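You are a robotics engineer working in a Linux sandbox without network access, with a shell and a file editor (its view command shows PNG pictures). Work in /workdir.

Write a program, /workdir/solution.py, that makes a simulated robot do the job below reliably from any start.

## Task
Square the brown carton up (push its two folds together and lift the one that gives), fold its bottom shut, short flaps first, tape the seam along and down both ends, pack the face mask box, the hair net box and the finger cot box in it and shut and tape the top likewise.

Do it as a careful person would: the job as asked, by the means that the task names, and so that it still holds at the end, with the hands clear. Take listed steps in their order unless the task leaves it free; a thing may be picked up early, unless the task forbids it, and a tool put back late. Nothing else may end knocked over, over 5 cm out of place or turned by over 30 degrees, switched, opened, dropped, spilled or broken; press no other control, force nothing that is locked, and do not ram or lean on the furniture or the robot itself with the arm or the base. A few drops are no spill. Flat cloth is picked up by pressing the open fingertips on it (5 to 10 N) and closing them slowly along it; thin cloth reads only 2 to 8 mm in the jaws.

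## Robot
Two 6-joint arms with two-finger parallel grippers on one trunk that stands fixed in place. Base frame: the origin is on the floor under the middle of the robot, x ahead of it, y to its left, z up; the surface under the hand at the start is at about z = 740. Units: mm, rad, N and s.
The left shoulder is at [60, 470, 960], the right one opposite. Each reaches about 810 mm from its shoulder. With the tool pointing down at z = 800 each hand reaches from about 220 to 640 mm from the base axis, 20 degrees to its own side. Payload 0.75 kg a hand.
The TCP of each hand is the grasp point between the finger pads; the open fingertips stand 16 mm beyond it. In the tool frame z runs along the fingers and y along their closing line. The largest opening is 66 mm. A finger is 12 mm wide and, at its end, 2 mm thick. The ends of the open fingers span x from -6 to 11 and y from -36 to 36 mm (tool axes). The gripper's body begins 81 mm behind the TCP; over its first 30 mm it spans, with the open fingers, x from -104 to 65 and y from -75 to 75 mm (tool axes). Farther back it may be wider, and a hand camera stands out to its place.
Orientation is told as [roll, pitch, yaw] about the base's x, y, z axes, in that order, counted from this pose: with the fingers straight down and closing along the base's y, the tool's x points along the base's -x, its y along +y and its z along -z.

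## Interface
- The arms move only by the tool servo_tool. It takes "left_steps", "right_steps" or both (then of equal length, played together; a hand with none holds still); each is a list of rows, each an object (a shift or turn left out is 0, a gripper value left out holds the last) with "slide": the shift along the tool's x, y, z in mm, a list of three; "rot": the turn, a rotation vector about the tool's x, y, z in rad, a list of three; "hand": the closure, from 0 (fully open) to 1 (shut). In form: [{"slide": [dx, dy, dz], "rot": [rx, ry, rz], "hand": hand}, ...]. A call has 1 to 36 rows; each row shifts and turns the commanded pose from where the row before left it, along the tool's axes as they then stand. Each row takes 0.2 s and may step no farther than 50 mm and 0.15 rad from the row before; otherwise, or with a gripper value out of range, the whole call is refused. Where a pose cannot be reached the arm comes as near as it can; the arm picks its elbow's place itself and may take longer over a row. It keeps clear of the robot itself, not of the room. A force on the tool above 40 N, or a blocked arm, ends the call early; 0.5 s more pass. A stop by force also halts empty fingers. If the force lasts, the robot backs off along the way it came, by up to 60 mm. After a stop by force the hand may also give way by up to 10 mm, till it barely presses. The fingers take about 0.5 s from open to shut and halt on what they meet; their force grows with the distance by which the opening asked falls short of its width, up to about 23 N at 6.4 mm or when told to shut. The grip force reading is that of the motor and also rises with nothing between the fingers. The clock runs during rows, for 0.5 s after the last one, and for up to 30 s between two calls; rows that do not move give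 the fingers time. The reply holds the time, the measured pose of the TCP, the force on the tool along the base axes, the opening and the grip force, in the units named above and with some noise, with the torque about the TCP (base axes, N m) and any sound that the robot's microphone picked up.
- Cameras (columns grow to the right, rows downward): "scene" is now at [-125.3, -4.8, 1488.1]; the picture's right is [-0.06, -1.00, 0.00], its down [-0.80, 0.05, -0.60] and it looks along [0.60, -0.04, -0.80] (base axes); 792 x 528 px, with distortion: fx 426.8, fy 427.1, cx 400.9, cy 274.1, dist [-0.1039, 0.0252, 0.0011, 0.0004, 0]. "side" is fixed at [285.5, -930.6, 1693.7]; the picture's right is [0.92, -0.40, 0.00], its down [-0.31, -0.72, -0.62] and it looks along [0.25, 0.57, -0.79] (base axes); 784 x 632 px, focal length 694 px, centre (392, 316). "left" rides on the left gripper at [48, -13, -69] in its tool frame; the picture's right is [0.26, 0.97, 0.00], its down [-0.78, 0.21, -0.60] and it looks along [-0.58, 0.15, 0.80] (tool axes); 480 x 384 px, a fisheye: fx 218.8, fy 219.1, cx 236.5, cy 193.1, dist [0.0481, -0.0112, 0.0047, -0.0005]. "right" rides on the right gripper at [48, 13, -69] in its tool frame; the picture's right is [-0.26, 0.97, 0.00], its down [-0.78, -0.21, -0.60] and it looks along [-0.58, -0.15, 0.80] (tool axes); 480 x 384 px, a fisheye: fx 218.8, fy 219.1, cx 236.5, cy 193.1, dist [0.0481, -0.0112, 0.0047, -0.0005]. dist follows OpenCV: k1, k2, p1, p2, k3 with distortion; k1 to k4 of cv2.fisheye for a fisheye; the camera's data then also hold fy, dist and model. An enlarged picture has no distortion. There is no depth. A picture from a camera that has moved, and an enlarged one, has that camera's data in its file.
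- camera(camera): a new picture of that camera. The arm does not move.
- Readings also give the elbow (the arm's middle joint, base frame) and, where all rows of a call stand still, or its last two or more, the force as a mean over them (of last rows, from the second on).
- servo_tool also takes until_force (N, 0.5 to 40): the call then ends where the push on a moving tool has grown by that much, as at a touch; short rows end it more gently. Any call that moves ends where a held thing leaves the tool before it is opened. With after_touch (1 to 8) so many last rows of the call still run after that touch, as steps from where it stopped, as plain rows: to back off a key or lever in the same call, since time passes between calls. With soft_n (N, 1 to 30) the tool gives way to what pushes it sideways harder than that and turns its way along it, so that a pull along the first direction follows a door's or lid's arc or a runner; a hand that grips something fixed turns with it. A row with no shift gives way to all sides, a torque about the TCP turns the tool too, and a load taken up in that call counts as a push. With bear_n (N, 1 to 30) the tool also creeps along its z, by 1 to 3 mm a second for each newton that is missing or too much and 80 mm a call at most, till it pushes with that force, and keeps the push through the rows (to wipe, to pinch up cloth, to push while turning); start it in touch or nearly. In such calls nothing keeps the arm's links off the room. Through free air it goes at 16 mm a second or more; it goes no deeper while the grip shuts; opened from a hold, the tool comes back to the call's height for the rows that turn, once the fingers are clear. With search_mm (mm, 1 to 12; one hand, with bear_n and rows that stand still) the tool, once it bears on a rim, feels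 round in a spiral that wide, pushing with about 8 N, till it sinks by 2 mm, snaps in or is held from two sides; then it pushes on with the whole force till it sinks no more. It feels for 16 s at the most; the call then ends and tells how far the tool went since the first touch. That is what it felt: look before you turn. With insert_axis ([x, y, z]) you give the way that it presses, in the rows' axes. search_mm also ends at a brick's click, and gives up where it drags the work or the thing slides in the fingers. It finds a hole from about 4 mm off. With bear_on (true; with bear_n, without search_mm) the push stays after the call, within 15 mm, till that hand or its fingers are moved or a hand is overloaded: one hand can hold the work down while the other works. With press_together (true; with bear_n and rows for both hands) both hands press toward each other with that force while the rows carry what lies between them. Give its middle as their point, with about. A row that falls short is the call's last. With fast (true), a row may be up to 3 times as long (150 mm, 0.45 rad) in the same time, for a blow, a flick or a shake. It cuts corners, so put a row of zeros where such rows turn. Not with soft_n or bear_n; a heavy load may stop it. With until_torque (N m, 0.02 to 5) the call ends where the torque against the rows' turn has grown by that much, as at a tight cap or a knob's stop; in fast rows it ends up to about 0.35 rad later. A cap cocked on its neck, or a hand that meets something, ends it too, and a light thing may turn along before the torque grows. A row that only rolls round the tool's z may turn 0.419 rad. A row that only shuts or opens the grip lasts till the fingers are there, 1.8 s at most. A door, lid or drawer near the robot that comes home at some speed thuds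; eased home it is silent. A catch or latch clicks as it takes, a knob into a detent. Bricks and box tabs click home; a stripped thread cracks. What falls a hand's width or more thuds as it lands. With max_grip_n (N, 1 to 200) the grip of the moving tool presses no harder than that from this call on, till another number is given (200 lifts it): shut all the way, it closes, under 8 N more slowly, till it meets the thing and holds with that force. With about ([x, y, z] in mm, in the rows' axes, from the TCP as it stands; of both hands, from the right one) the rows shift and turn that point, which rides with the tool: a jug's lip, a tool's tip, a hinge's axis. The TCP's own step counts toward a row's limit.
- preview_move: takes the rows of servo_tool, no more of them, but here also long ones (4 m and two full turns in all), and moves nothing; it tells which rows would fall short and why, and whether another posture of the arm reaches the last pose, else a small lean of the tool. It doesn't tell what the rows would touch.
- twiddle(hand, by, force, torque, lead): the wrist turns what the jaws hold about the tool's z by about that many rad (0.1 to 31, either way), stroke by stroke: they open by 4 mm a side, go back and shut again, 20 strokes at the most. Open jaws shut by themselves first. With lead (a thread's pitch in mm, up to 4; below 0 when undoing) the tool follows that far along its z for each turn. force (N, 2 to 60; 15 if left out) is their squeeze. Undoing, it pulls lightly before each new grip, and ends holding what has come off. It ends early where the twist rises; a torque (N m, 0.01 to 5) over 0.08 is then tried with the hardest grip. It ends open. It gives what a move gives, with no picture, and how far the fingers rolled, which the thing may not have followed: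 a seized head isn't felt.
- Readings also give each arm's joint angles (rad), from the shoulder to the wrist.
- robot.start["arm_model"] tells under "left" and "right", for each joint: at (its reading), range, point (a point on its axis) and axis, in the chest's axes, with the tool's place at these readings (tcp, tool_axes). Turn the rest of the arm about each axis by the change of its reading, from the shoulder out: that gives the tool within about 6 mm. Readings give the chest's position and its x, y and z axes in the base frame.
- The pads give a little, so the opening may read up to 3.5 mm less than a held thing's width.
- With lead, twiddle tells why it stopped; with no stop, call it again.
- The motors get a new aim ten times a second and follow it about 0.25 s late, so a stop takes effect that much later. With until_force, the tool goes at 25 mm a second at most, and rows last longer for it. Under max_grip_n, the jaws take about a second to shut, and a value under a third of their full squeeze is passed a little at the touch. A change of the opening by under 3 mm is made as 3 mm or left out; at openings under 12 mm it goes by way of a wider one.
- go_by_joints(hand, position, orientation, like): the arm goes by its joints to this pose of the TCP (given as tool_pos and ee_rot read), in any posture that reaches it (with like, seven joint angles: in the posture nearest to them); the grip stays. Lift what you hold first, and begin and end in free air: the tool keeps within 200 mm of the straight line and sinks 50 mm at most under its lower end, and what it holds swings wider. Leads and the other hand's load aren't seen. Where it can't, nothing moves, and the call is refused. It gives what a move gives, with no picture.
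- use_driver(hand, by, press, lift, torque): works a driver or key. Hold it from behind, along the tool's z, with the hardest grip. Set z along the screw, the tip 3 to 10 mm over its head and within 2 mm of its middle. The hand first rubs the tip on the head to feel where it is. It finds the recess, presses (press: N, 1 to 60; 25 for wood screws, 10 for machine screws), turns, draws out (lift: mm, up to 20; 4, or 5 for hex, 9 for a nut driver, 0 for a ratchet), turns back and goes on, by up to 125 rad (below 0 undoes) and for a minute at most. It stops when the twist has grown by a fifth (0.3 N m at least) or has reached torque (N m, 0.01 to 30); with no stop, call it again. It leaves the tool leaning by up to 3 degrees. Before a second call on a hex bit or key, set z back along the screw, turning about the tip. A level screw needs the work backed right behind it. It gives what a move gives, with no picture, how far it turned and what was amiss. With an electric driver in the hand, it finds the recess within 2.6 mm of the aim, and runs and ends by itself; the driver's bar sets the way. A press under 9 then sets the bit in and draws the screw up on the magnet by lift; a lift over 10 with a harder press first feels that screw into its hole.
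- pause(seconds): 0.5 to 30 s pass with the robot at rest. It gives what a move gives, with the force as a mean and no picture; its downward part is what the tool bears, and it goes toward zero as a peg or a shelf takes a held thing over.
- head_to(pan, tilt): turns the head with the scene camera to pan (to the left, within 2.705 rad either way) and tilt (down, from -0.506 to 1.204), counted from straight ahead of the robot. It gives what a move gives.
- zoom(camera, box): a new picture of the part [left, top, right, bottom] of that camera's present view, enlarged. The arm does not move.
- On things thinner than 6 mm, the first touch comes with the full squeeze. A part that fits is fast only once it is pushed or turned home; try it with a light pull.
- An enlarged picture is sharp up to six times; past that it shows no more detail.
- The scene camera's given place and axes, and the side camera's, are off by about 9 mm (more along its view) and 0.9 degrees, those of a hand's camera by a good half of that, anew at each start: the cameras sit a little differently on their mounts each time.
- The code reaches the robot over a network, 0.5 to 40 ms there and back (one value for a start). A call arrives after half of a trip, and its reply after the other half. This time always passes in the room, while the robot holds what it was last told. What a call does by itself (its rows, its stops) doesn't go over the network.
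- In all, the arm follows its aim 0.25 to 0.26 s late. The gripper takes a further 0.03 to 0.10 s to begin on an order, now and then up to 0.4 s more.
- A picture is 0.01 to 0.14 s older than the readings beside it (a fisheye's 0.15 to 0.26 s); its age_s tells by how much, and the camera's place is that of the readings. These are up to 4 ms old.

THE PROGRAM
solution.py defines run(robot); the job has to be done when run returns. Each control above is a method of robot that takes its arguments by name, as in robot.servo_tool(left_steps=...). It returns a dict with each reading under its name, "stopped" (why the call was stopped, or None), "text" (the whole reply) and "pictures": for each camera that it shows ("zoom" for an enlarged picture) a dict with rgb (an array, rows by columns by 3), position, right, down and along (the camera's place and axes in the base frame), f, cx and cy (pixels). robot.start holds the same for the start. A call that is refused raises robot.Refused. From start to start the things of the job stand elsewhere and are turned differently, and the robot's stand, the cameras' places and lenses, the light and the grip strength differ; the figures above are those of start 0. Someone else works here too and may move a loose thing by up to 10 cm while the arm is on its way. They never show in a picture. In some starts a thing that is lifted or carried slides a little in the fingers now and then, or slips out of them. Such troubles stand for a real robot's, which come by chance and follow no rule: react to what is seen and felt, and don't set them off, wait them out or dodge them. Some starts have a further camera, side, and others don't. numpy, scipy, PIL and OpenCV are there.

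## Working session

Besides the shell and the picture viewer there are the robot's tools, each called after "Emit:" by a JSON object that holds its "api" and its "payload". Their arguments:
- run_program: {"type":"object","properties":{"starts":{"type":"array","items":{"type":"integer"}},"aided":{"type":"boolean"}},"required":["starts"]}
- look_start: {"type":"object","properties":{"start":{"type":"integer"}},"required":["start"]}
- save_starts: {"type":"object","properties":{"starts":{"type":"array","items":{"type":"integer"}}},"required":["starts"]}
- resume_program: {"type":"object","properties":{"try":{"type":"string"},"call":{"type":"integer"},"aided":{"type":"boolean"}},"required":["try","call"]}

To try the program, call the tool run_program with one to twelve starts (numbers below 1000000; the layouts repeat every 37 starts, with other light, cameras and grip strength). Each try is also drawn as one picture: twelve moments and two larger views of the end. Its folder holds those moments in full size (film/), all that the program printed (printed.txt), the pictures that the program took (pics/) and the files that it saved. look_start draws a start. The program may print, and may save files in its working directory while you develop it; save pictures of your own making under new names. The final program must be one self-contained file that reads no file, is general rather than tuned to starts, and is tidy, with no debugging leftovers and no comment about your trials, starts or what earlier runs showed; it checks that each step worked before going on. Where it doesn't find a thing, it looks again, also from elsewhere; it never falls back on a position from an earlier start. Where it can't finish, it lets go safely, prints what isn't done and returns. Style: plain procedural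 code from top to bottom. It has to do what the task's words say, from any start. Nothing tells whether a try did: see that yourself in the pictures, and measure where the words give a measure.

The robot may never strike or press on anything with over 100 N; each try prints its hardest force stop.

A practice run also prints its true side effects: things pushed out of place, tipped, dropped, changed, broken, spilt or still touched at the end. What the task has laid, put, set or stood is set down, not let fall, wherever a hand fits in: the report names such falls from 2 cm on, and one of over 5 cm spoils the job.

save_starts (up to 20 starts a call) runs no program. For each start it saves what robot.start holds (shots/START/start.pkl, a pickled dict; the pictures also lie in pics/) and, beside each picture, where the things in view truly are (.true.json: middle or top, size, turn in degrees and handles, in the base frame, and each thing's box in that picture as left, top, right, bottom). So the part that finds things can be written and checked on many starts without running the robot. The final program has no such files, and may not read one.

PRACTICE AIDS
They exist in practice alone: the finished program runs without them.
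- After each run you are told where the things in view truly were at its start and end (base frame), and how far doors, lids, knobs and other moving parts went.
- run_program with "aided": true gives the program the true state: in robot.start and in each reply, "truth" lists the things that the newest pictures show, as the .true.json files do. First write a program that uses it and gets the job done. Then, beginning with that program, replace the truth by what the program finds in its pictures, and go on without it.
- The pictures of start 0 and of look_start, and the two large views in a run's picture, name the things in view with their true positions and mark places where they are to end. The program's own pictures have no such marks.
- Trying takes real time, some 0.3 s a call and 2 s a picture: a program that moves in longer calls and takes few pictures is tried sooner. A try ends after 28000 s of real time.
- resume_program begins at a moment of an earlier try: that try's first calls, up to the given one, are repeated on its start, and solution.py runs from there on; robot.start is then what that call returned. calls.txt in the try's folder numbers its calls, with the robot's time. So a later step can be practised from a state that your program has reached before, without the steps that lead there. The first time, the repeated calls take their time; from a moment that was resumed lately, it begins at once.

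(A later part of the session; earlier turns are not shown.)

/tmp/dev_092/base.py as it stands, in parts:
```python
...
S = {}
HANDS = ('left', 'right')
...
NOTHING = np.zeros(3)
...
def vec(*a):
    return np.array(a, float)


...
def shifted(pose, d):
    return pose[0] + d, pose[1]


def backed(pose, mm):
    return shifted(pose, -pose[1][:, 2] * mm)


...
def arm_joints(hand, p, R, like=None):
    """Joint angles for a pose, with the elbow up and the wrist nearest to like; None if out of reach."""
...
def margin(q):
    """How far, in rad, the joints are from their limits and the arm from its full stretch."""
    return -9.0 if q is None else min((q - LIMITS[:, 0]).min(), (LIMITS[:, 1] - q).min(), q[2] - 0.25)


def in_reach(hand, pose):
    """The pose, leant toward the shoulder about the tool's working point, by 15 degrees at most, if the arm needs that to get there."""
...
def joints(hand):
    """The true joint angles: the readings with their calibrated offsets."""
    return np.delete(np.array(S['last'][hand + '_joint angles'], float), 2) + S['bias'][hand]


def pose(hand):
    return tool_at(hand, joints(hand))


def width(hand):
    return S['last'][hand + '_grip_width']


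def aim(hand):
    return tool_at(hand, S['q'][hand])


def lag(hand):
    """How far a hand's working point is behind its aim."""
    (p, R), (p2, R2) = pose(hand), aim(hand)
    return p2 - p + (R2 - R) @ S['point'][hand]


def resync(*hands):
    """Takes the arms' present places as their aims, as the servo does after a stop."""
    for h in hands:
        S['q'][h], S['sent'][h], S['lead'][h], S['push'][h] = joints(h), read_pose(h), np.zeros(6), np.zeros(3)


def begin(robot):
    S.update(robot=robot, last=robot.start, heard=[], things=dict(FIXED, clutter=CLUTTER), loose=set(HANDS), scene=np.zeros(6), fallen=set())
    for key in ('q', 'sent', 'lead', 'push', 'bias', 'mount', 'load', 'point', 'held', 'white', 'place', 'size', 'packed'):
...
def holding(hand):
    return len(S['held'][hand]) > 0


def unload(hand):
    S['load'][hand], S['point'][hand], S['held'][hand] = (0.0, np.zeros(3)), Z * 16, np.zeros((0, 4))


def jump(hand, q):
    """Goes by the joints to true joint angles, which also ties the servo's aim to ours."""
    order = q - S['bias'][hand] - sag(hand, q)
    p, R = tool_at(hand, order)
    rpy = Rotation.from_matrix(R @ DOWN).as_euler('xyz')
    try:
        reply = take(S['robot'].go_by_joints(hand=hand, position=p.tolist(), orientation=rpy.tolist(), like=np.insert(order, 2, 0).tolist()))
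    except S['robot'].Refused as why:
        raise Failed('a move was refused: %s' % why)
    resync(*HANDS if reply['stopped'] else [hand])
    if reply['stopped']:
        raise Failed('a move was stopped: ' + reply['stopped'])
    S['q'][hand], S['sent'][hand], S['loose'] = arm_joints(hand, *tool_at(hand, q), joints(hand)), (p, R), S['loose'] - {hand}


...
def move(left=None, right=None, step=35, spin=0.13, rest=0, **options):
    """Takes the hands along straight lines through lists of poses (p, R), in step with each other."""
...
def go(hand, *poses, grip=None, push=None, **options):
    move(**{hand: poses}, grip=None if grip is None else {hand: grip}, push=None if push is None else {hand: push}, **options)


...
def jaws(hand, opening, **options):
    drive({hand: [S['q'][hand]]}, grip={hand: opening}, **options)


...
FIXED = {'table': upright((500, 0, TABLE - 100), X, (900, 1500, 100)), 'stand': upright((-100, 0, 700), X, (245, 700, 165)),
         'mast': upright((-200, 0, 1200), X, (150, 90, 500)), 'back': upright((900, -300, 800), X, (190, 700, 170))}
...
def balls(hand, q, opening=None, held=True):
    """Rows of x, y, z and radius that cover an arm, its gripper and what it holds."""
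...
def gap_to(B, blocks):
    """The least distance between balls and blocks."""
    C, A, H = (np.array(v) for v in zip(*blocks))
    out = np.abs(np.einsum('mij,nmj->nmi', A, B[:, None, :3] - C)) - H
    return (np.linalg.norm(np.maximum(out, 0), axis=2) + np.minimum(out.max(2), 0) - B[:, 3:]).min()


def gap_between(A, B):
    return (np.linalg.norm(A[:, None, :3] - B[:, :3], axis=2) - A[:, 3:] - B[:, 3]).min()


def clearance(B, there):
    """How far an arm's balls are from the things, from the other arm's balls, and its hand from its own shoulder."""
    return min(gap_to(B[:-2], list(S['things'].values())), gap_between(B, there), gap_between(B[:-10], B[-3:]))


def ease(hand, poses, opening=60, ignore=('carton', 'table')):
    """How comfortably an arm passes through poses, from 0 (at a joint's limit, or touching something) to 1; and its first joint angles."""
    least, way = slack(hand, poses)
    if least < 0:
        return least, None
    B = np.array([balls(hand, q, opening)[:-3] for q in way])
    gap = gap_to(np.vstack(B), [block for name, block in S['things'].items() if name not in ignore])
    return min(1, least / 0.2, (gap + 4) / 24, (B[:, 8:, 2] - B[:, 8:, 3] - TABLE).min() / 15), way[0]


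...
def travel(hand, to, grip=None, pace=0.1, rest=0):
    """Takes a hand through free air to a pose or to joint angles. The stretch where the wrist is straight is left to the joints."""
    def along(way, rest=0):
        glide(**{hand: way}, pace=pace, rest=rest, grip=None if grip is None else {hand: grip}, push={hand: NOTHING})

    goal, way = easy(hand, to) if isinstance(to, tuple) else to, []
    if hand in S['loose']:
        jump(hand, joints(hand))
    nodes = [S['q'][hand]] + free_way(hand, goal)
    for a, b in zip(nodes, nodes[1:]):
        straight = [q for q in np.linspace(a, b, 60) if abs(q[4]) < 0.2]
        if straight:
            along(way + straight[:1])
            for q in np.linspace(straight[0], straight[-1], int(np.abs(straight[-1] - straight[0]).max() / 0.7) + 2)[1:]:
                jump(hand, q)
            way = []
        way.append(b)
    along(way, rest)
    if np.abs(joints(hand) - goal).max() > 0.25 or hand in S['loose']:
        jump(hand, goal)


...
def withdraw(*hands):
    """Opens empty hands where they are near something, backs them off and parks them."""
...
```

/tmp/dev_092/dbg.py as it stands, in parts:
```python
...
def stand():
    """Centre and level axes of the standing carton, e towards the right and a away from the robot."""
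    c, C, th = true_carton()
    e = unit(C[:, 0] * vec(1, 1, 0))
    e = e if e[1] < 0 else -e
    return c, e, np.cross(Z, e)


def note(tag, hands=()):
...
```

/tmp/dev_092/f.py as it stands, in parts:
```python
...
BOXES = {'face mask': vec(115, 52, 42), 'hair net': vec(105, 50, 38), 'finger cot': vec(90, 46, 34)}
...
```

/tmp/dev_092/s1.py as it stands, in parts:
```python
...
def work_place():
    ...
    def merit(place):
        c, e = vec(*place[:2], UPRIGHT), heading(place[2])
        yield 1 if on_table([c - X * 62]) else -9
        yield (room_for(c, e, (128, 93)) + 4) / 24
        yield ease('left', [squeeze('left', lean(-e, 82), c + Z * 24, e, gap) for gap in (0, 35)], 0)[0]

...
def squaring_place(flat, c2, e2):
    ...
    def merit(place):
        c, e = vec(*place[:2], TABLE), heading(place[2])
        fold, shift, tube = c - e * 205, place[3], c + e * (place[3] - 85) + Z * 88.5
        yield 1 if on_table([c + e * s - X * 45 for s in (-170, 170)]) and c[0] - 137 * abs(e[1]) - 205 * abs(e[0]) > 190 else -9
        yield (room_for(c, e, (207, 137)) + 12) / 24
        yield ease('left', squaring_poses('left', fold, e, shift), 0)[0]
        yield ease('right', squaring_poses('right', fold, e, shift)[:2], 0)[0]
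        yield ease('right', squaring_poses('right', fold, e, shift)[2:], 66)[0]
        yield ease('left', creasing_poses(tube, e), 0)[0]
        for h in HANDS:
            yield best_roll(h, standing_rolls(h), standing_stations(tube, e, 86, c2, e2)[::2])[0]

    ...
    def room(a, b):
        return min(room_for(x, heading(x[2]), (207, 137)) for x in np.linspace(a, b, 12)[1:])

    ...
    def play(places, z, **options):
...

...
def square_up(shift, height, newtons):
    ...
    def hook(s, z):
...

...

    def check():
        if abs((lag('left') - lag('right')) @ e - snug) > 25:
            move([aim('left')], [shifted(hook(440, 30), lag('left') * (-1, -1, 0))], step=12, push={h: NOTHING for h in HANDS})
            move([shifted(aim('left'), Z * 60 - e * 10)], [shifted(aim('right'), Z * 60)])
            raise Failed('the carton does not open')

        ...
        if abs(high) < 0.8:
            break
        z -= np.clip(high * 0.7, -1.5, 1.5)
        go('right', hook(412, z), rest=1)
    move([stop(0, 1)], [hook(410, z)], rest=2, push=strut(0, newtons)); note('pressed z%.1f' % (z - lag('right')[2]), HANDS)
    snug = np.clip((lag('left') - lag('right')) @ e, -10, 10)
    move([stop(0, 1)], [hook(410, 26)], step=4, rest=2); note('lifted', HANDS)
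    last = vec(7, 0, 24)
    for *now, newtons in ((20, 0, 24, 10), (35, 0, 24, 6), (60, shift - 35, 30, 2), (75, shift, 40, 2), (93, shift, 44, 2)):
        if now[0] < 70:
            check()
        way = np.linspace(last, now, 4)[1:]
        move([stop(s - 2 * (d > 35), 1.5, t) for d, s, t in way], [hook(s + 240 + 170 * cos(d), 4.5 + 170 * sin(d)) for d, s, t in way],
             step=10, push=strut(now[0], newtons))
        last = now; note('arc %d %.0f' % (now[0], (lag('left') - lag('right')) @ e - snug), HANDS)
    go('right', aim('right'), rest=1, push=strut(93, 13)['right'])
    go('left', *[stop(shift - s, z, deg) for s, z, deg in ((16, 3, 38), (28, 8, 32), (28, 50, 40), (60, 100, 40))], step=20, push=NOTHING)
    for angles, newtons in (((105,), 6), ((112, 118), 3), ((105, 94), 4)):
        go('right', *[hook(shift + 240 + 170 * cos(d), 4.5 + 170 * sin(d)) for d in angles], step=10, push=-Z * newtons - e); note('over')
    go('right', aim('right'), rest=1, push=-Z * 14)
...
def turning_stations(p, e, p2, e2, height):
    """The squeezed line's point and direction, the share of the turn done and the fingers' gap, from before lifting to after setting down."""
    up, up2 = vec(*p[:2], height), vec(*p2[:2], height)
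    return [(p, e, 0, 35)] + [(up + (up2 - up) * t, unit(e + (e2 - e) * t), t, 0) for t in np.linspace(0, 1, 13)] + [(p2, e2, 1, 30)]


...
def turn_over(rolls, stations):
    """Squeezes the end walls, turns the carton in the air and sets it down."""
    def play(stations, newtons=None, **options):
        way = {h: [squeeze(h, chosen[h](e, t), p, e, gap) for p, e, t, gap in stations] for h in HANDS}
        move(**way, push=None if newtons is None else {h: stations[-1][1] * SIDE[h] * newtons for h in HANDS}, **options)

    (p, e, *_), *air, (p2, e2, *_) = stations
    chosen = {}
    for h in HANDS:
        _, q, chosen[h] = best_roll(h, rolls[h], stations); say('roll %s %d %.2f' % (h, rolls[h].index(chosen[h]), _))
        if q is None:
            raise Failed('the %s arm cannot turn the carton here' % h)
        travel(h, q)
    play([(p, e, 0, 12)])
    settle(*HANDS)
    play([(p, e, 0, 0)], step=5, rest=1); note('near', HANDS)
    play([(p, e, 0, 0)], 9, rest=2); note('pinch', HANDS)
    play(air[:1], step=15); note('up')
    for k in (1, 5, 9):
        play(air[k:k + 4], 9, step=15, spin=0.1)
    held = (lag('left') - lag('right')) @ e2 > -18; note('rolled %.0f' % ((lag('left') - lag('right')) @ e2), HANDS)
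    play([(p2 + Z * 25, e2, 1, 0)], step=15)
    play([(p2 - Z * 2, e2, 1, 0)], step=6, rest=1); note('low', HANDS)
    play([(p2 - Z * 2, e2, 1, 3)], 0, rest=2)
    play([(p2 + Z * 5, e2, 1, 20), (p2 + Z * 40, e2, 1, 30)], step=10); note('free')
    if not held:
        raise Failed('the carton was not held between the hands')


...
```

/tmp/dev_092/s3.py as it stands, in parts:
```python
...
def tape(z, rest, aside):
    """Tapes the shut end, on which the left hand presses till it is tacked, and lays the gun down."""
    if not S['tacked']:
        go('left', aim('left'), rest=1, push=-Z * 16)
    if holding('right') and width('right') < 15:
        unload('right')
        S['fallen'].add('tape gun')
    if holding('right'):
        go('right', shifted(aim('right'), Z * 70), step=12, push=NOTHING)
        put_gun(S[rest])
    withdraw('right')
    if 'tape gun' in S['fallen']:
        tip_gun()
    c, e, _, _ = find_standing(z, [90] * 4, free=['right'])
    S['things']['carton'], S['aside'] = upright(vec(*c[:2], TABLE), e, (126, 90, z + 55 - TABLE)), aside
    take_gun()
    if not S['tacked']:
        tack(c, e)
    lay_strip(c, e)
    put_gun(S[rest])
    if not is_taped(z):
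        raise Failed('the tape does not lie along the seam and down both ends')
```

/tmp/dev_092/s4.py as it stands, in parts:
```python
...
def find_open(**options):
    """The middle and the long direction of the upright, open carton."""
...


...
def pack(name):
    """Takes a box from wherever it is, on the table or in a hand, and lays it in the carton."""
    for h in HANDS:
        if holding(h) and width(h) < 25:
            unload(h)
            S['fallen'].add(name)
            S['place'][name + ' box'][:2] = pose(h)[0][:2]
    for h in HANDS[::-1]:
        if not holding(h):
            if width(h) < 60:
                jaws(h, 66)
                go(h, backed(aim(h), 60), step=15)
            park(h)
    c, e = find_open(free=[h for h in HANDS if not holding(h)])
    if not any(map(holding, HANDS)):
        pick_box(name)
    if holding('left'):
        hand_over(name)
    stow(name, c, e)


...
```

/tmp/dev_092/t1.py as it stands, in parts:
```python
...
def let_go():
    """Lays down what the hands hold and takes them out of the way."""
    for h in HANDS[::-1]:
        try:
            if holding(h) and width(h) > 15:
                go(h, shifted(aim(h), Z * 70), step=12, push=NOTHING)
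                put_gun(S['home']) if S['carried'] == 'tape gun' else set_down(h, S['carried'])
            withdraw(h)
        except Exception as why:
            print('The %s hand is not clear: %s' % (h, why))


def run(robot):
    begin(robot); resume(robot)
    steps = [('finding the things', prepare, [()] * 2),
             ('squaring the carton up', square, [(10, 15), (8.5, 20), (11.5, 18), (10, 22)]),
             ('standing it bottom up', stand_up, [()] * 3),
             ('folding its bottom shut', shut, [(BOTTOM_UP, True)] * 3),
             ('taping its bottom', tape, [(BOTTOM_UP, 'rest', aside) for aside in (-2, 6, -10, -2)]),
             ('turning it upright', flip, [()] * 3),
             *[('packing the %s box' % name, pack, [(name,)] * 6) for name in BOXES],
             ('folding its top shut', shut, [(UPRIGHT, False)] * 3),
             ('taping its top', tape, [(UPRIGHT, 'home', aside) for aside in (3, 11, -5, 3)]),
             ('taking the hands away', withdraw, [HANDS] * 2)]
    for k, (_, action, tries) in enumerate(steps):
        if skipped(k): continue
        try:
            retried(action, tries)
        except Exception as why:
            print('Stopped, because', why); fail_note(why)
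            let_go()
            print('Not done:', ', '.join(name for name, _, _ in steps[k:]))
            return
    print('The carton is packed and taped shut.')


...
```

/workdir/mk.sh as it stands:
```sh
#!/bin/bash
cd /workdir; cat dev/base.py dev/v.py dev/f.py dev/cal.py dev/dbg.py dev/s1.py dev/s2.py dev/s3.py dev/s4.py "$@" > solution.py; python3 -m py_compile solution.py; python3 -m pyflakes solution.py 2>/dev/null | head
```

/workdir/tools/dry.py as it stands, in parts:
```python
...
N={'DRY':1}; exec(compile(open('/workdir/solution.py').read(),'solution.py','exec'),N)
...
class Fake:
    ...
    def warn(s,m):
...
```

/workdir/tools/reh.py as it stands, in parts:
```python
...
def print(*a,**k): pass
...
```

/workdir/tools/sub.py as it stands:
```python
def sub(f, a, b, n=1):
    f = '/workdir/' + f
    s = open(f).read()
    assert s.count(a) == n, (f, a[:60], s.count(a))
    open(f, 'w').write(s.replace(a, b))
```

```bash
cd /workdir && cat > /tmp/p.py <<'E'
exec(open('/workdir/tools/sub.py').read())
# body guard
sub('dev/base.py','''def clearance(B, there):''','''def body_gap(B):
    """How far an arm's balls are from where the robot halts them in front of its own stand."""
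    return gap_to(B, [FIXED['stand']]) - 24


def clearance(B, there):''')
sub('dev/base.py','''    return min(gap_to(B[:-2], list(S['things'].values())), gap_between(B, there), gap_between(B[:-10], B[-3:]))''',
'''    return min(gap_to(B[:-2], list(S['things'].values())), body_gap(B[:-3]) + 15, gap_between(B, there), gap_between(B[:-10], B[-3:]))''')
sub('dev/base.py','''    return min(1, least / 0.2, (gap + 4) / 24, (B''','''    return min(1, least / 0.2, (gap + 4) / 24, (body_gap(np.vstack(B)) + 4) / 16, (B''')
sub('dev/base.py','''    if hand in S['loose']:
        jump(hand, joints(hand))
    nodes''','''    if hand in S['loose']:
        resync(hand)
        if body_gap(balls(hand, joints(hand))[:-3]) < 10:
            go(hand, shifted(aim(hand), vec(6, 0, 50)), step=10)
        jump(hand, joints(hand))
    nodes''')
sub('dev/base.py','''    for h in hands:
        if gap_to(balls(h, joints(h))[:-10], list(S['things'].values())) < 25:
            go(h, aim(h), grip=min(66, width(h) + 25), rest=2, push=NOTHING)
            ways = [backed(aim(h), 60), shifted(backed(aim(h), 30), Z * 50), shifted(aim(h), Z * 50)]
            go(h, max(ways, key=lambda to: min(0.05, margin(arm_joints(h, *in_reach(h, to), S['q'][h])))), step=12)
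''','''    def room(to):
        q = arm_joints(h, *in_reach(h, to), S['q'][h])
        return -9 if q is None else min(0.05, margin(q), body_gap(balls(h, q)[:-3]) / 200)

    for h in hands:
        if gap_to(balls(h, joints(h))[:-10], list(S['things'].values())) < 25:
            go(h, aim(h), grip=min(66, width(h) + 25), rest=2, push=NOTHING)
            go(h, max([backed(aim(h), 60), shifted(backed(aim(h), 30), Z * 50), shifted(aim(h), Z * 50)], key=room), step=12)
''')
sub('dev/base.py','''def jump(hand, q):''','''def check_hands():
    """Notes a thing that has slipped out of a hand, and where it may have fallen."""
    for h in filter(holding, HANDS):
        go(h, aim(h), grip=0, rest=5)
        if width(h) < 15:
            unload(h)
            S['fallen'].add(S['carried'])
            S['place'][S['carried'] + ' box' * (S['carried'] in BOXES)][:2] = pose(h)[0][:2]


def jump(hand, q):''')
sub('dev/s1.py','''    play([(p2 + Z * 5, e2, 1, 20), (p2 + Z * 40, e2, 1, 30)], step=10); note('free')''','''    play([(p2 + Z * up, e2, 1, gap) for up, gap in ((5, 14), (40, 20), (70, 32))], step=10); note('free')''')
sub('dev/s1.py','''+ [(p2, e2, 1, 30)]''','''+ [(p2, e2, 1, 14)]''')
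sub('dev/s1.py','''for gap in (0, 35)], 0)[0]''','''for gap in (0, 14)], 0)[0]''')
# squaring
sub('dev/s1.py','''    def check():
        if abs((lag('left') - lag('right')) @ e - snug) > 25:
            move([aim('left')], [shifted(hook(440, 30), lag('left') * (-1, -1, 0))], step=12, push={h: NOTHING for h in HANDS})
''','''    def check(most):
        if abs((lag('left') - lag('right')) @ e - snug) > most:
            back = [shifted(hook(s, 28), lag('left') * (-1, -1, 0)) for s in (412, 440)]
            move([aim('left')], back, step=12, push={h: NOTHING for h in HANDS})
''')
sub('dev/s1.py','''((20, 0, 24, 10), (35, 0, 24, 6),''','''((20, 0, 24, 13), (35, 0, 24, 9),''')
sub('dev/s1.py','''        if now[0] < 70:
            check()
''','''        check(22 + now[0] / 6)
''')
sub('dev/t1.py','''[(10, 15), (8.5, 20), (11.5, 18), (10, 22)]''','''[(10, 17), (8.5, 20), (11.5, 19), (10, 22)]''')
# slips
sub('dev/s3.py','''    if holding('right') and width('right') < 15:
        unload('right')
        S['fallen'].add('tape gun')
''','''    check_hands()
''')
s=open('/workdir/dev/s4.py').read()
a=s[s.index("    for h in HANDS:\n        if holding(h) and width(h) < 25:"):s.index("    c, e = find_open(free=[h for h in HANDS if not holding(h)])")]
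sub('dev/s4.py',a,'''    check_hands()
    for h in HANDS[::-1]:
        if not holding(h):
            jaws(h, 66)
            withdraw(h)
''')
sub('dev/t1.py','''            if holding(h) and width(h) > 15:''','''            check_hands()
            if holding(h):''')
E
python3 /tmp/p.py && sed -n '/^def pack/,/^def set_down/p' dev/s4.py; cat tools/all.sh; cat tools/dry_more.py
```

```text
def pack(name):
    """Takes a box from wherever it is, on the table or in a hand, and lays it in the carton."""
    check_hands()
    for h in HANDS[::-1]:
        if not holding(h):
            jaws(h, 66)
            withdraw(h)
    c, e = find_open(free=[h for h in HANDS if not holding(h)])
    if not any(map(holding, HANDS)):
        pick_box(name)
    if holding('left'):
        hand_over(name)
    stow(name, c, e)


def set_down(hand, name):
#!/bin/bash
# all.sh SHOW [layouts]: dry run on layouts
export SHOW=$1; shift
L=${@:-$(seq 0 36)}
printf '%s\n' $L | OMP_NUM_THREADS=1 xargs -P2 -I{} sh -c 'python3 /workdir/tools/dry.py {} > /tmp/dry_{}.txt 2>&1'
for n in $L; do echo "#$n $(awk '!s[substr($0,index($0," "))]++' /tmp/dry_$n.txt | cut -c1-${W:-110} | head -${H:-8} | tr '\n' '|')"; done
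N.update(find_held_gun=lambda:0,tape_seen=lambda *a:1,hand_look=lambda h:None,gnote=lambda *a:0,bnote=lambda *a:0,note=lambda *a:0,held_note=lambda *a:0,box_in=lambda *a:0,sampled=lambda *a:np.ones(1),drawn=lambda *a:0)
def fhb(name,hand,pic):
    p,R=N['pose'](hand); return p+R@S['box'][0],R@S['box'][1]
N['find_held_box']=fhb
w0=N['width']
def width(h):
    f=sys._getframe(1); caller=f.f_code.co_name
    return 3 if caller=='pinch_flap' else 22 if caller=='grip_gun' else N['BOXES'][f.f_locals['name']][1]-1 if caller=='grasp' else w0(h)
N['width']=width
sq=N['square_up']
def square_up(*a):
    pose=N['pose']; N['pose']=lambda h:N['aim'](h) if sys._getframe(1).f_code.co_name=='lag' else pose(h)
    r=sq(*a); N['pose']=pose; return r
N['square_up']=square_up

to=N['turn_over']
def turn_over(*a):
    lag=N['lag']; N['lag']=lambda h:np.zeros(3)
    r=to(*a); N['lag']=lag; return r
N['turn_over']=turn_over
```

```bash
cd /workdir && cat > /tmp/p.py <<'E'
exec(open('/workdir/tools/sub.py').read())
sub('dev/base.py','''            S['place'][S['carried'] + ' box' * (S['carried'] in BOXES)][:2] = pose(h)[0][:2]
''','''            S['place'][S['carried'] + ' box' * (S['carried'] in BOXES)] = pose(h)[0] * (1, 1, 0)
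''')
E
python3 /tmp/p.py; mkdir -p /tmp/old_dry; for n in $(seq 0 36); do cp /tmp/dry_$n.txt /tmp/old_dry/; done; cat tools/dry.py | head -120
```

```text
"""Kinematic dry run of solution.py: dry.py START | dry.py RUN CALL"""
import sys,pickle,glob,io,contextlib,os,traceback,numpy as np
from scipy.spatial.transform import Rotation
N={'DRY':1}; exec(compile(open('/workdir/solution.py').read(),'solution.py','exec'),N)
os.chdir('/tmp')
class Fake:
    Refused=ValueError
    def __init__(s):
        s.truth=[]
        if len(sys.argv)>2:
            run=glob.glob('/workdir/runs/'+sys.argv[1]+'*')[0]; n=int(run.split('start')[-1])%37
            for l in pickle.load(open(run+'/log.pkl','rb')):
                if 'left_tool_pos' in l[0]: s.start=l[0]
                if l[0].get('truth'): s.truth=l[0]['truth']
                if pickle.loads(l[2])['n']==int(sys.argv[2]): break
            s.pics=pickle.load(open(f'/workdir/shots/{n}/start.pkl','rb'))['pictures']; s.sent=dict(pickle.loads(l[2])['sent'])
        else:
            s.start=pickle.load(open(f'/workdir/shots/{int(sys.argv[1])%37}/start.pkl','rb')); s.pics=s.start['pictures']; s.sent=None
            import json
            T={}
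            for f in glob.glob(f'/workdir/shots/{int(sys.argv[1])%37}/pics/*.true.json'):
                for t in json.load(open(f))['things']: T[t['name']]=t
            s.truth=s.start['truth']=list(T.values())
        s.r={k:v for k,v in s.start.items() if k!='pictures'}; s.n=0; s.t=0; s.warned=set()
        if s.sent is None: s.sent={h:(np.array(s.r[h+'_tool_pos']),Rotation.from_euler('xyz',s.r[h+'_ee_rot']).as_matrix()@N['DOWN']) for h in N['HANDS']}
    def reply(s,**k): s.n+=1; return dict(s.r,stopped=None,truth=s.truth,heard=', '.join(['rip']*9),**k)
    def warn(s,m):
        if (s.n,m[:12]) not in s.warned: s.warned.add((s.n,m[:12])); print('DRY call',N['S'].get('n',0)+1,m,file=sys.stderr)
    def clash(s,h,q):
        S=N['S']; q=q+S['bias'][h]+N['sag'](h,q); p,R=N['tool_at'](h,q); w=s.r[h+'_grip_width']/2
        parts={'finger':[(x,y*(w+t),z) for x,t,z in ((-3,2,16),(8,2,16),(-15,25,-35),(20,25,-35),(-26,10,-55),(30,10,-55)) for y in(-1,1)],
          'rail':[(x,y,z) for x in(-20,20) for y in(-75,0,75) for z in(-81,-106)],'bracket':[(x,y,z) for x in(-70,-112) for y in(-21,21) for z in(-100,-140)],
          'cam':[(65,y,z) for y in(-28,28) for z in(-75,-97)],'wrist':[(x,y,-200) for x in(-35,35) for y in(-35,35)]}
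        for n,P in parts.items():
            P=p+np.array(P,float)@R.T
            if P[:,2].min()<(725 if n=='finger' else 742): s.warn('%s %s table %.0f'%(h[0],n,P[:,2].min()))
            for t in s.truth:
                if t['name'].endswith(' box') and t['centre'][2]<770:
                    d=P-np.array(t['centre']); a=np.radians(t.get('yaw',t.get('turn',0))); u=d[:,0]*np.cos(a)+d[:,1]*np.sin(a); v=-d[:,0]*np.sin(a)+d[:,1]*np.cos(a)
                    if not(n=='finger' and w<20) and ((abs(u)<t['size'][0]/2)&(abs(v)<t['size'][1]/2)&(d[:,2]<t['size'][2]/2)).any(): s.warn('%s %s box'%(h[0],n))
    def servo_tool(s,**k):
        for h in N['HANDS']:
            rows=k.get(h+'_steps',[])
            for row in rows:
                p,R=s.sent[h]; p=p+R@np.array(row.get('slide',[0,0,0])); R=R@N['rotm'](row.get('rot',[0,0,0])); s.sent[h]=(p,R)
                q0=np.delete(s.r[h+'_joint angles'],2); q=N['arm_joints'](h,p,R,q0)
                if q is None: s.warn(h+' reach'); continue
                if (q<N['LIMITS'][:,0]).any() or (q>N['LIMITS'][:,1]).any(): s.warn(h+' limit %s'%q.round(2))
                if np.abs(q-q0).max()>.45: s.warn(h+' jump %s %s'%(q0.round(2),q.round(2)))
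                s.r[h+'_joint angles']=list(np.insert(q,2,0)); s.r[h+'_tool_pos']=list(p); s.r[h+'_ee_rot']=list(Rotation.from_matrix(R@N['DOWN']).as_euler('xyz'))
                if 'hand' in row: s.r[h+'_grip_width']=66*(1-row['hand'])
                s.clash(h,q)
        s.t+=.5+.2*max(len(k.get(h+'_steps',[])) for h in N['HANDS'])
        return s.reply()
    def go_by_joints(s,hand,position,orientation,like):
        s.sent[hand]=(np.array(position),Rotation.from_euler('xyz',orientation).as_matrix()@N['DOWN']); s.r[hand+'_joint angles']=like
        return s.servo_tool(**{hand+'_steps':[{}]})
    def camera(s,camera): return s.reply(pictures={camera:s.pics[camera]})
    def zoom(s,camera,box): return s.reply(pictures={'zoom':s.pics[camera]})
    def pause(s,**k): return s.reply()
    def head_to(s,**k): return s.reply()
f=Fake()
import json
lay=int(sys.argv[1])%37 if len(sys.argv)==2 else int(glob.glob('/workdir/runs/'+sys.argv[1]+'*')[0].split('start')[-1])%37
T={}
for g in glob.glob(f'/workdir/shots/{lay}/pics/*.true.json'):
    for t in json.load(open(g))['things']: T[t['name']]=t
S=N['S']; vec,unit,azimuth,heading=N['vec'],N['unit'],N['azimuth'],N['heading']
def locate(name,solids,seen_in,spread=(),rest=(),**k):
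    if name not in S['place']:
        if name=='carton':
            lw,bw=vec(*T['brown carton left wall']['centre']),vec(*T['brown carton back wall']['centre']); x=(*(lw+unit(bw-lw)*120)[:2],azimuth(bw-lw))
        elif name=='tape gun':
            t=T.get('red tape gun') or {'centre':[373,-550,765],'handles':[[279,-567,769]]}
            if 'red tape gun' not in T and lay in (0,12,25): S['place'][name]=vec(*{0:(459,-488,0),12:(553,-559,25),25:(371,-448,11)}[lay]); return S['place'][name]
            u=heading(azimuth(vec(*t['centre'])-t['handles'][0])-10.3)
            x=(*(vec(*t['handles'][0])+u*127.5+np.cross([0,0,1],u)*27)[:2],azimuth(u))
        else: x=(*T[name]['centre'][:2],T[name]['yaw'])
        S['place'][name]=vec(*x)
    x=np.r_[S['place'][name],rest]; solids(x); return x
def find_things():
    N['find_gun'](); [N['find_box'](n) for n in N['BOXES']]; t=T.get('order tray') or dict(centre=[*T['hair net box']['centre'][:2],745],yaw=T['hair net box']['yaw'],size=[170,290,11])
    S['things']['tray']=N['upright'](t['centre'],heading(t['yaw']),vec(*t['size'])/2); S['things'].pop('clutter',None)
S['head']={'along':vec(.6,0,-.8)}
def survey(views): locate('carton',lambda x:0,0,0); N['find_flat']()
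edge={12:330,19:300,33:295,4:280}.get(lay,200)
N.update(locate=locate,find_things=find_things,survey=survey,look=lambda p:None,face_table=lambda:0,map_table=lambda:0,on_table=lambda P:all(p[0]-8>edge for p in P),log_reply=lambda r:S.update(n=S.get('n',0)+1))
if os.path.exists('/workdir/tools/dry_more.py'): exec(open('/workdir/tools/dry_more.py').read())
try:
    out=io.StringIO()
    with contextlib.redirect_stdout(out): N['run'](f)
    [print(l) for l in N.get('SAID',[]) if any(k in l for k in os.environ.get('SHOW','FAILED').split(','))]
    print('dry ok',f.n,'calls %.0f s'%f.t)
except Exception: print(''.join(traceback.format_exc().splitlines(True)[-9:])[-900:])
```

```bash
cd /workdir && python3 - <<'E'
exec(open('/workdir/tools/sub.py').read())
sub('tools/dry.py',"        parts={'finger'","""        g=N['gap_to'](N['balls'](h,q,held=False)[:-3],[N['FIXED']['stand']])-24
        if g<6: s.warn('%s body st%s %.0f'%(h[0],S.get('stage'),g))
        parts={'finger'""")
E
./mk.sh dev/t1.py && W=70 H=40 tools/all.sh 'FAILED,AGAIN,PLAN work' | sed 's/DRY call //g; s/PLAN work//; s/cost//' | python3 -c "
import sys,re
for l in sys.stdin:
    parts=l.strip().split('|'); out=[]; seen=set()
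    for p in parts:
        k=re.sub(r'-?\d+ ','',p+' ',count=1)[:14] if 'body' in p else p
        k=re.search(r'. body st\w+',p).group(0) if 'body' in p else p[-25:]
        if k not in seen and 'dry ok' not in p: out.append(p); seen.add(k)
    print('|'.join(out)[:260])
"
```

```text
#0 388 l body st9 5|6  [375 -195 -65] 0.01 [1 1 1]|
#1 414 l body st9 5|489 right jump [-0.33 -0.2   2.13 -0.83  0.27  0.94] [-0.32 -|6  [375 -195 -65] 0.01 [1 1 1]|
#2 379 l body st9 5|6  [375 -195 -65] 0.01 [1 1 1]|
#3 404 l body st9 5|483 r body st10 2|6  [375 -195 -65] 0.01 [1 1 1]|
#4 401 l body st9 5|6  [375 -195 -65] 0.01 [1 1 1]|
#5 401 l body st9 5|6  [375 -215 -65] 0.06 [1 1 1]|
#6 395 l body st9 5|6  [375 -195 -65] 0.01 [1 1 1]|
#7 18 l body st0 5|401 l body st9 5|6  [375 -215 -65] 0.06 [1 1 1]|
#8 381 l body st9 5|6  [375 -195 -65] 0.01 [1 1 1]|
#9 406 l body st9 5|6  [375 -195 -65] 0.01 [1 1 1]|
#10 21 l cam table 730|6  [375 -245 -65] 0.32 [1 1 1]|9 AGAIN the left hand cannot reach [346. -208. 759.] [1.17 1.22 0.79 0|16 FAILED the left hand cannot reach [346. -208. 759.] [1.17 1.22 0.79|
#11 404 l body st9 5|6  [375 -195 -65] 0.01 [1 1 1]|
#12 247 r bracket table 742|6  [405 -215 -65] 0.18 [1 1 1]|
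#13 400 l body st9 5|6  [375 -195 -65] 0.01 [1 1 1]|
#14 387 l body st9 5|6  [375 -195 -65] 0.01 [1 1 1]|
#15 383 l body st9 5|6  [375 -195 -65] 0.01 [1 1 1]|
#16 403 l body st9 5|6  [375 -225 -65] 0.12 [1 1 1]|
#17 52 l body st1 -3|6  [375 -275 -68] 0.84 [1. 0.9 1. ]|
#18 406 l body st9 5|6  [375 -195 -65] 0.01 [1 1 1]|
#19 10 l finger table 723|11 l finger table 721|12 l finger table 721|406 l body st9 5|6  [375 -195 -65] 0.01 [1 1 1]|
#20 404 l body st9 5|6  [375 -195 -65] 0.01 [1 1 1]|
#21 334 l finger box|334 l cam table 741|335 l cam table 741|410 l body st9 5|6  [375 -195 -65] 0.01 [1 1 1]|
#22 400 l body st9 5|6  [375 -195 -65] 0.01 [1 1 1]|
#23 403 l body st9 5|6  [375 -195 -65] 0.01 [1 1 1]|
#24 407 l body st9 5|6  [375 -195 -65] 0.01 [1 1 1]|
#25 438 l body st9 5|517 r body st10 4|6  [375 -195 -65] 0.01 [1 1 1]|
#26 31 l body st1 -1|382 l body st9 5|6  [375 -195 -65] 0.01 [1 1 1]|
#27 404 l body st9 5|6  [375 -195 -65] 0.01 [1 1 1]|
#28 381 l body st9 5|6  [375 -195 -65] 0.01 [1 1 1]|
#29 255 l body st6 4|406 l body st9 5|6  [375 -195 -65] 0.01 [1 1 1]|
#30 391 l body st9 5|6  [375 -195 -65] 0.01 [1 1 1]|
#31 10 l finger table 725|11 l finger table 723|12 l finger table 723|406 l body st9 3|6  [355 -215 -68] 0.10 [1 1 1]|
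#32 412 l body st9 5|489 right jump [-0.34 -0.19  2.12  0.8   0.26 -0.9 ] [-0.35 -|6  [375 -225 -65] 0.12 [1 1 1]|
#33 411 l body st9 5|6  [375 -195 -65] 0.01 [1 1 1]|
#34 18 l body st0 4|43 l rail box|401 l body st9 5|6  [375 -215 -65] 0.06 [1 1 1]|
#35 404 l body st9 5|6  [375 -195 -65] 0.01 [1 1 1]|
#36 313 l finger box|388 l body st9 5|6  [375 -195 -65] 0.01 [1 1 1]|
```

```bash
cd /workdir && python3 - <<'E'
exec(open('/workdir/tools/sub.py').read())
sub('dev/base.py',"(body_gap(np.vstack(B)) + 4) / 16","(body_gap(np.vstack(B[:, -7:])) + 4) / 16")
E
./mk.sh dev/t1.py && W=110 H=14 tools/all.sh 'FAILED,AGAIN,PLAN work,PLAN square' 10 17 26 31 | tr '|' '\n'; grep -h 'PLAN work\|PLAN square' runs/085_start{10,17,26,31}/notes.txt | awk '!s[$3$4$5$6]++'
```

```text
#10 DRY call 18 l body st0 0
DRY call 20 l body st0 -9
DRY call 21 l body st0 -10
DRY call 22 l body st0 -2
DRY call 23 l body st0 -2
DRY call 55 l rail box
DRY call 56 l rail box
DRY call 57 l rail box
DRY call 59 l rail box
DRY call 66 l body st1 3
DRY call 66 l body st1 -7
DRY call 67 l body st1 -12
DRY call 68 l body st1 -8
DRY call 68 l body st1 2

#17 DRY call 52 l body st1 -3
DRY call 53 l body st1 -2
DRY call 54 l body st1 -0
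DRY call 54 l body st1 1
DRY call 54 l body st1 2
DRY call 56 l body st1 2
DRY call 56 l body st1 3
DRY call 56 l body st1 1
DRY call 56 l body st1 -1
6 PLAN work [375 -275 -68] cost0.84 [1. 0.9 1. ]
6 PLAN square [370 -315 -88 65] cost0.37 [1. 0.6 0.3 1. 1. 0.2 1. 0.9]
15 PLAN square [370 -315 -88 65] cost0.36 [1. 0.6 0.3 1. 1. 0.2 1. 0.9]
27 PLAN square [370 -315 -88 65] cost0.22 [1. 0.6 0.3 1. 1. 0.2 1. 0.9]
dry ok 508 calls 918 s

#26 DRY call 24 left jump [0.95 0.89 1.38 1.13 0.23 0.22] [0.96 0.86 1.36 0.67 0.3  0.68]
DRY call 31 l body st1 5
DRY call 31 l body st1 -7
DRY call 32 l body st1 2
DRY call 35 l body st1 2
DRY call 35 l body st1 -4
DRY call 38 l body st2 -4
DRY call 39 l body st2 -5
DRY call 39 l body st2 2
DRY call 384 l body st9 5
6 PLAN work [375 -195 -65] cost0.01 [1 1 1]
6 PLAN square [435 -217 -72 65] cost0.06 [1. 0.3 0.5 0.2 0.3 0.6 1. 0.6]
dry ok 480 calls 859 s

#31 DRY call 10 l finger table 725
DRY call 11 l finger table 723
DRY call 12 l finger table 723
DRY call 406 l body st9 3
DRY call 406 l body st9 0
DRY call 406 l body st9 -3
DRY call 408 l body st9 3
6 PLAN work [355 -215 -68] cost0.10 [1 1 1]
6 PLAN square [350 -270 -96 65] cost0.27 [1. 0.5 0.5 0.5 0.6 1. 0.9 1. ]
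18 PLAN square [350 -270 -96 65] cost0.24 [1. 0.5 0.5 0.5 0.6 1. 0.9 1. ]
27 PLAN square [350 -270 -96 65] cost0.11 [1. 0.5 0.5 0.5 0.6 1. 0.9 1. ]
dry ok 503 calls 897 s

54 PLAN work [365 -245 -65] cost0.31 [1 1 1]
56 PLAN square [390 -300 -80 85] cost0.39 [1. 1. 0.1 1. 1. 0.3 1. 0.9]
84 PLAN square [392 -300 -78 85] cost0.20 [1. 1. 0.2 1. 1. 0.2 1. 0.9]
131 PLAN work [365 -235 -68] cost0.24 [1 1 1]
133 PLAN square [392 -301 -78 85] cost0.20 [1. 1. 0.2 1. 1. 0.1 1. 0.9]
135 PLAN square [393 -301 -78 85] cost0.20 [1. 1. 0.2 1. 1. 0.1 1. 0.9]
52 PLAN work [365 -195 -65] cost0.00 [1 1 1]
54 PLAN square [370 -225 -96 85] cost0.23 [1. 0.4 0.5 0.4 0.9 1. 1. 0.8]
82 PLAN square [373 -226 -97 85] cost0.07 [1. 0.3 0.5 0.4 0.9 1. 1. 0.8]
55 PLAN work [365 -205 -65] cost0.01 [1. 1. 1.]
57 PLAN square [370 -270 -88 85] cost0.28 [1. 1. 0.5 1. 1. 1. 1. 0.7]
129 PLAN work [365 -215 -65] cost0.05 [1. 1. 1.]grep: runs/085_start17/notes.txt: No such file or directory
```

```bash
cd /workdir && sed -i "s/if g<6: s.warn/if g<-14: s.warn/" tools/dry.py && W=90 H=8 tools/all.sh 'FAILED,AGAIN' | grep -v '^#[0-9]* dry ok' | cut -c1-130; rm -rf /tmp/dev_093 && cp -r dev /tmp/dev_093
```

```text
#1 DRY call 489 right jump [-0.33 -0.2   2.13 -0.83  0.27  0.94] [-0.32 -0.21  2.23 -1.28  0.|dry ok 511 calls 932 s|
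#10 DRY call 55 l rail box|DRY call 56 l rail box|DRY call 57 l rail box|DRY call 59 l rail box|DRY call 66 l body st1 -16|DRY cal
#12 DRY call 247 r bracket table 742|dry ok 515 calls 912 s|
#19 DRY call 10 l finger table 723|DRY call 11 l finger table 721|DRY call 12 l finger table 721|dry ok 503 calls 895 s|
#21 DRY call 334 l finger box|DRY call 334 l cam table 741|DRY call 335 l cam table 741|dry ok 505 calls 909 s|
#24 DRY call 45 left jump [0.91 0.87 1.44 1.27 0.25 0.06] [0.91 0.84 1.42 0.78 0.3  0.53]|dry ok 503 calls 894 s|
#26 DRY call 24 left jump [0.95 0.89 1.38 1.13 0.23 0.22] [0.96 0.86 1.36 0.67 0.3  0.68]|dry ok 480 calls 859 s|
#31 DRY call 10 l finger table 725|DRY call 11 l finger table 723|DRY call 12 l finger table 723|dry ok 503 calls 897 s|
#32 DRY call 489 right jump [-0.34 -0.19  2.12  0.8   0.26 -0.9 ] [-0.35 -0.2   2.22  1.27  0.|dry ok 511 calls 920 s|
#34 DRY call 43 l rail box|dry ok 498 calls 890 s|
#36 DRY call 313 l finger box|dry ok 484 calls 866 s|
```

Emit:
{"api": "run_program", "payload": {"starts": [40,42,45,47,49,54,56,58,63,68,72,73], "aided": true}}

```text
start 40: the program ran to its end; ended at 1251 s after 775 calls; force stops 0; side effects: none; picture: runs/093_start40/film.png
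truly, at the start (base frame, mm): brown carton middle [261.0, -124.0, 742.0], turned -85.0 degrees; face mask box middle [300.0, 184.0, 765.0], turned 109.0 degrees; brown carton inside top [216.0, -128.0, 828.0], turned -85.0 degrees; hair net box middle [384.0, 213.0, 763.0], turned 109.0 degrees; finger cot box middle [465.0, 241.0, 761.0], turned 109.0 degrees; order tray middle [384.0, 213.0, 745.0], turned 109.0 degrees; brown carton left top flap middle [347.0, -82.0, 749.0], turned to 0.0 degrees (shut 90.0, open 0.0); brown carton front top flap middle [354.0, -117.0, 742.0], turned to 0.0 degrees (shut 90.0, open 0.0); brown carton left wall middle [258.0, -89.0, 749.0], turned to 2.0 degrees (shut 90.0, open 0.0); brown carton back top flap middle [368.0, -286.0, 752.0], turned to 0.0 degrees (shut 90.0, open 0.0); brown carton back wall middle [274.0, -294.0, 752.0], turned to 178.0 degrees (shut 90.0, open 0.0); brown carton left bottom flap middle [168.0, -97.0, 749.0], turned to 0.0 degrees (shut 90.0, open 0.0); brown carton front bottom flap middle [167.0, -132.0, 742.0], turned to 0.0 degrees (shut 90.0, open 0.0); brown carton back bottom flap middle [180.0, -301.0, 752.0], turned to 0.0 degrees (shut 90.0, open 0.0); red tape gun middle [320.0, -487.0, 769.0], turned 25.0 degrees
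truly, at the end (base frame, mm): brown carton middle [455.0, -156.0, 792.0], turned -69.0 degrees; brown carton inside top [374.0, -187.0, 748.0], turned -69.0 degrees; hair net box middle [358.0, -142.0, 808.0], turned 111.0 degrees; finger cot box middle [398.0, -249.0, 764.0], turned -68.0 degrees; red tape gun middle [310.0, -492.0, 769.0], turned 26.0 degrees; brown carton right top flap middle [402.0, -264.0, 839.0], turned to 89.9 degrees (shut 90.0, open 0.0); brown carton right wall middle [419.0, -304.0, 792.0], turned to 87.7 degrees (shut 90.0, open 0.0); brown carton back top flap middle [336.0, -209.0, 843.0], turned to 90.2 degrees (shut 90.0, open 0.0); brown carton back wall middle [295.0, -225.0, 792.0], turned to 92.3 degrees (shut 90.0, open 0.0); carton leaflet middle [723.0, -592.0, 873.0], turned -104.0 degrees
truly, parts that move: brown carton left top flap turns from 90 (shut) to 0 (open) degrees: 0 at the start, 0 to 95 on the way, 89.9 at the end; brown carton front top flap turns from 90 (shut) to 0 (open) degrees: 0 at the start, -0.8 to 90.3 on the way, 90.2 at the end; brown carton left wall turns from 90 (shut) to 0 (open) degrees: 2 at the start, 2 to 115.7 on the way, 87.7 at the end; brown carton back top flap turns from 90 (shut) to 0 (open) degrees: 0 at the start, -1.1 to 90.3 on the way, 90.2 at the end; brown carton back wall turns from 90 (shut) to 0 (open) degrees: 178 at the start, 64.3 to 178 on the way, 92.3 at the end; brown carton left bottom flap turns from 90 (shut) to 0 (open) degrees: 0 at the start, 0 to 96.3 on the way, 89.7 at the end; brown carton front bottom flap turns from 90 (shut) to 0 (open) degrees: 0 at the start, -1.5 to 90.3 on the way, 90 at the end; brown carton back bottom flap turns from 90 (shut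) to 0 (open) degrees: 0 at the start, -1.6 to 90.3 on the way, 90 at the end
Once more, because a move was stopped: stopped in row 12 (right hand): the held thing left the tool; the commanded pose is now the measured one
The carton is packed and taped shut.

start 42: the program ran to its end; ended at 1232 s after 737 calls; force stops 0; side effects: none; picture: runs/093_start42/film.png
truly, at the start (base frame, mm): face mask box middle [392.0, 54.0, 765.0], turned 93.0 degrees; brown carton inside top [469.0, -238.0, 828.0], turned -108.0 degrees; hair net box middle [480.0, 58.0, 763.0], turned 93.0 degrees; finger cot box middle [566.0, 62.0, 761.0], turned 93.0 degrees; order tray middle [480.0, 58.0, 745.0], turned 93.0 degrees; brown carton back bottom flap middle [369.0, -384.0, 752.0], turned to 0.0 degrees (shut 90.0, open 0.0); brown carton right bottom flap middle [362.0, -419.0, 745.0], turned to -0.0 degrees (shut 90.0, open 0.0); brown carton back wall middle [459.0, -413.0, 752.0], turned to 178.0 degrees (shut 90.0, open 0.0); brown carton front bottom flap middle [422.0, -223.0, 742.0], turned to 0.0 degrees (shut 90.0, open 0.0); brown carton left bottom flap middle [436.0, -191.0, 749.0], turned to 0.0 degrees (shut 90.0, open 0.0); brown carton right wall middle [448.0, -447.0, 745.0], turned to 2.0 degrees (shut 90.0, open 0.0); brown carton left wall middle [522.0, -218.0, 749.0], turned to 2.0 degrees (shut 90.0, open 0.0); brown carton back top flap middle [548.0, -442.0, 752.0], turned to 0.0 degrees (shut 90.0, open 0.0); brown carton right top flap middle [533.0, -475.0, 745.0], turned to -0.0 degrees (shut 90.0, open 0.0); brown carton front top flap middle [600.0, -281.0, 742.0], turned to 0.0 degrees (shut 90.0, open 0.0);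 brown carton left top flap middle [607.0, -246.0, 749.0], turned to 0.0 degrees (shut 90.0, open 0.0)
truly, at the end (base frame, mm): brown carton middle [461.0, -169.0, 792.0], turned -68.0 degrees; face mask box middle [364.0, -152.0, 768.0], turned 112.0 degrees; brown carton inside top [381.0, -201.0, 748.0], turned -68.0 degrees; hair net box middle [367.0, -153.0, 808.0], turned 112.0 degrees; finger cot box middle [409.0, -261.0, 764.0], turned -68.0 degrees; red tape gun middle [437.0, -690.0, 769.0], turned -1.0 degrees; brown carton right top flap middle [410.0, -278.0, 839.0], turned to 89.9 degrees (shut 90.0, open 0.0); brown carton right wall middle [427.0, -317.0, 792.0], turned to 87.7 degrees (shut 90.0, open 0.0); brown carton back top flap middle [343.0, -223.0, 843.0], turned to 90.2 degrees (shut 90.0, open 0.0); brown carton back wall middle [303.0, -239.0, 792.0], turned to 92.3 degrees (shut 90.0, open 0.0); brown carton right bottom flap middle [410.0, -278.0, 745.0], turned to 89.7 degrees (shut 90.0, open 0.0)
truly, parts that move: brown carton back bottom flap turns from 90 (shut) to 0 (open) degrees: 0 at the start, -1.3 to 90.3 on the way, 90 at the end; brown carton right bottom flap turns from 90 (shut) to 0 (open) degrees: -0 at the start, -0 to 112.1 on the way, 89.7 at the end; brown carton back wall turns from 90 (shut) to 0 (open) degrees: 178 at the start, 62.7 to 178 on the way, 92.3 at the end; brown carton front bottom flap turns from 90 (shut) to 0 (open) degrees: 0 at the start, -1.5 to 90.3 on the way, 90 at the end; brown carton left bottom flap turns from 90 (shut) to 0 (open) degrees: 0 at the start, 0 to 97.1 on the way, 89.7 at the end; brown carton right wall turns from 90 (shut) to 0 (open) degrees: 2 at the start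, 2 to 117.3 on the way, 87.7 at the end; brown carton left wall turns from 90 (shut) to 0 (open) degrees: 2 at the start, 2 to 117.3 on the way, 87.7 at the end; brown carton back top flap turns from 90 (shut) to 0 (open) degrees: 0 at the start, -0.6 to 90.3 on the way, 90.2 at the end
The carton is packed and taped shut.

start 45: the program ran to its end; ended at 1145 s after 707 calls; force stops 0; side effects: none; picture: runs/093_start45/film.png
truly, at the start (base frame, mm): face mask box middle [572.0, 128.0, 765.0], turned -93.0 degrees; brown carton inside top [373.0, -103.0, 828.0], turned -96.0 degrees; hair net box middle [484.0, 133.0, 763.0], turned -93.0 degrees; finger cot box middle [398.0, 138.0, 761.0], turned -93.0 degrees; brown carton front bottom flap middle [324.0, -98.0, 742.0], turned to 0.0 degrees (shut 90.0, open 0.0); brown carton left bottom flap middle [331.0, -64.0, 749.0], turned to 0.0 degrees (shut 90.0, open 0.0); brown carton left wall middle [421.0, -72.0, 749.0], turned to 2.0 degrees (shut 90.0, open 0.0); brown carton back bottom flap middle [308.0, -267.0, 752.0], turned to 0.0 degrees (shut 90.0, open 0.0); brown carton back wall middle [401.0, -276.0, 752.0], turned to 178.0 degrees (shut 90.0, open 0.0); brown carton right bottom flap middle [308.0, -303.0, 745.0], turned to -0.0 degrees (shut 90.0, open 0.0); brown carton right wall middle [398.0, -312.0, 745.0], turned to 2.0 degrees (shut 90.0, open 0.0); brown carton left top flap middle [510.0, -81.0, 749.0], turned to 0.0 degrees (shut 90.0, open 0.0); brown carton front top flap middle [511.0, -116.0, 742.0], turned to 0.0 degrees (shut 90.0, open 0.0); order tray middle [484.0, 133.0, 745.0], turned -93.0 degrees; brown carton back top flap middle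 [495.0, -285.0, 752.0], turned to 0.0 degrees (shut 90.0, open 0.0); brown carton right top flap middle [487.0, -320.0, 745.0], turned to -0.0 degrees (shut 90.0, open 0.0)
truly, at the end (base frame, mm): brown carton middle [457.0, -164.0, 792.0], turned -70.0 degrees; face mask box middle [361.0, -143.0, 768.0], turned -71.0 degrees; brown carton inside top [376.0, -193.0, 748.0], turned -70.0 degrees; hair net box middle [361.0, -146.0, 808.0], turned -71.0 degrees; finger cot box middle [398.0, -253.0, 764.0], turned 109.0 degrees; red tape gun middle [428.0, -494.0, 769.0], turned -1.0 degrees; brown carton right top flap middle [402.0, -271.0, 839.0], turned to 89.9 degrees (shut 90.0, open 0.0); brown carton right wall middle [418.0, -311.0, 792.0], turned to 87.7 degrees (shut 90.0, open 0.0); brown carton back top flap middle [337.0, -214.0, 843.0], turned to 90.2 degrees (shut 90.0, open 0.0); brown carton back wall middle [296.0, -229.0, 792.0], turned to 92.3 degrees (shut 90.0, open 0.0); brown carton right bottom flap middle [402.0, -271.0, 745.0], turned to 89.7 degrees (shut 90.0, open 0.0)
truly, parts that move: brown carton front bottom flap turns from 90 (shut) to 0 (open) degrees: 0 at the start, -1.5 to 90.3 on the way, 90 at the end; brown carton left bottom flap turns from 90 (shut) to 0 (open) degrees: 0 at the start, 0 to 100.7 on the way, 89.7 at the end; brown carton left wall turns from 90 (shut) to 0 (open) degrees: 2 at the start, 2 to 114.8 on the way, 87.7 at the end; brown carton back bottom flap turns from 90 (shut) to 0 (open) degrees: 0 at the start, -1.6 to 90.3 on the way, 90 at the end; brown carton back wall turns from 90 (shut) to 0 (open) degrees: 178 at the start, 65.2 to 178 on the way, 92.3 at the end; brown carton right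 bottom flap turns from 90 (shut) to 0 (open) degrees: -0 at the start, -0 to 114.4 on the way, 89.7 at the end; brown carton right wall turns from 90 (shut) to 0 (open) degrees: 2 at the start, 2 to 114.8 on the way, 87.7 at the end; brown carton left top flap turns from 90 (shut) to 0 (open) degrees: 0 at the start, 0 to 97 on the way, 89.9 at the end
The carton is packed and taped shut.

start 47: the program ran to its end; ended at 1233 s after 755 calls; force stops 0; side effects: none; picture: runs/093_start47/film.png
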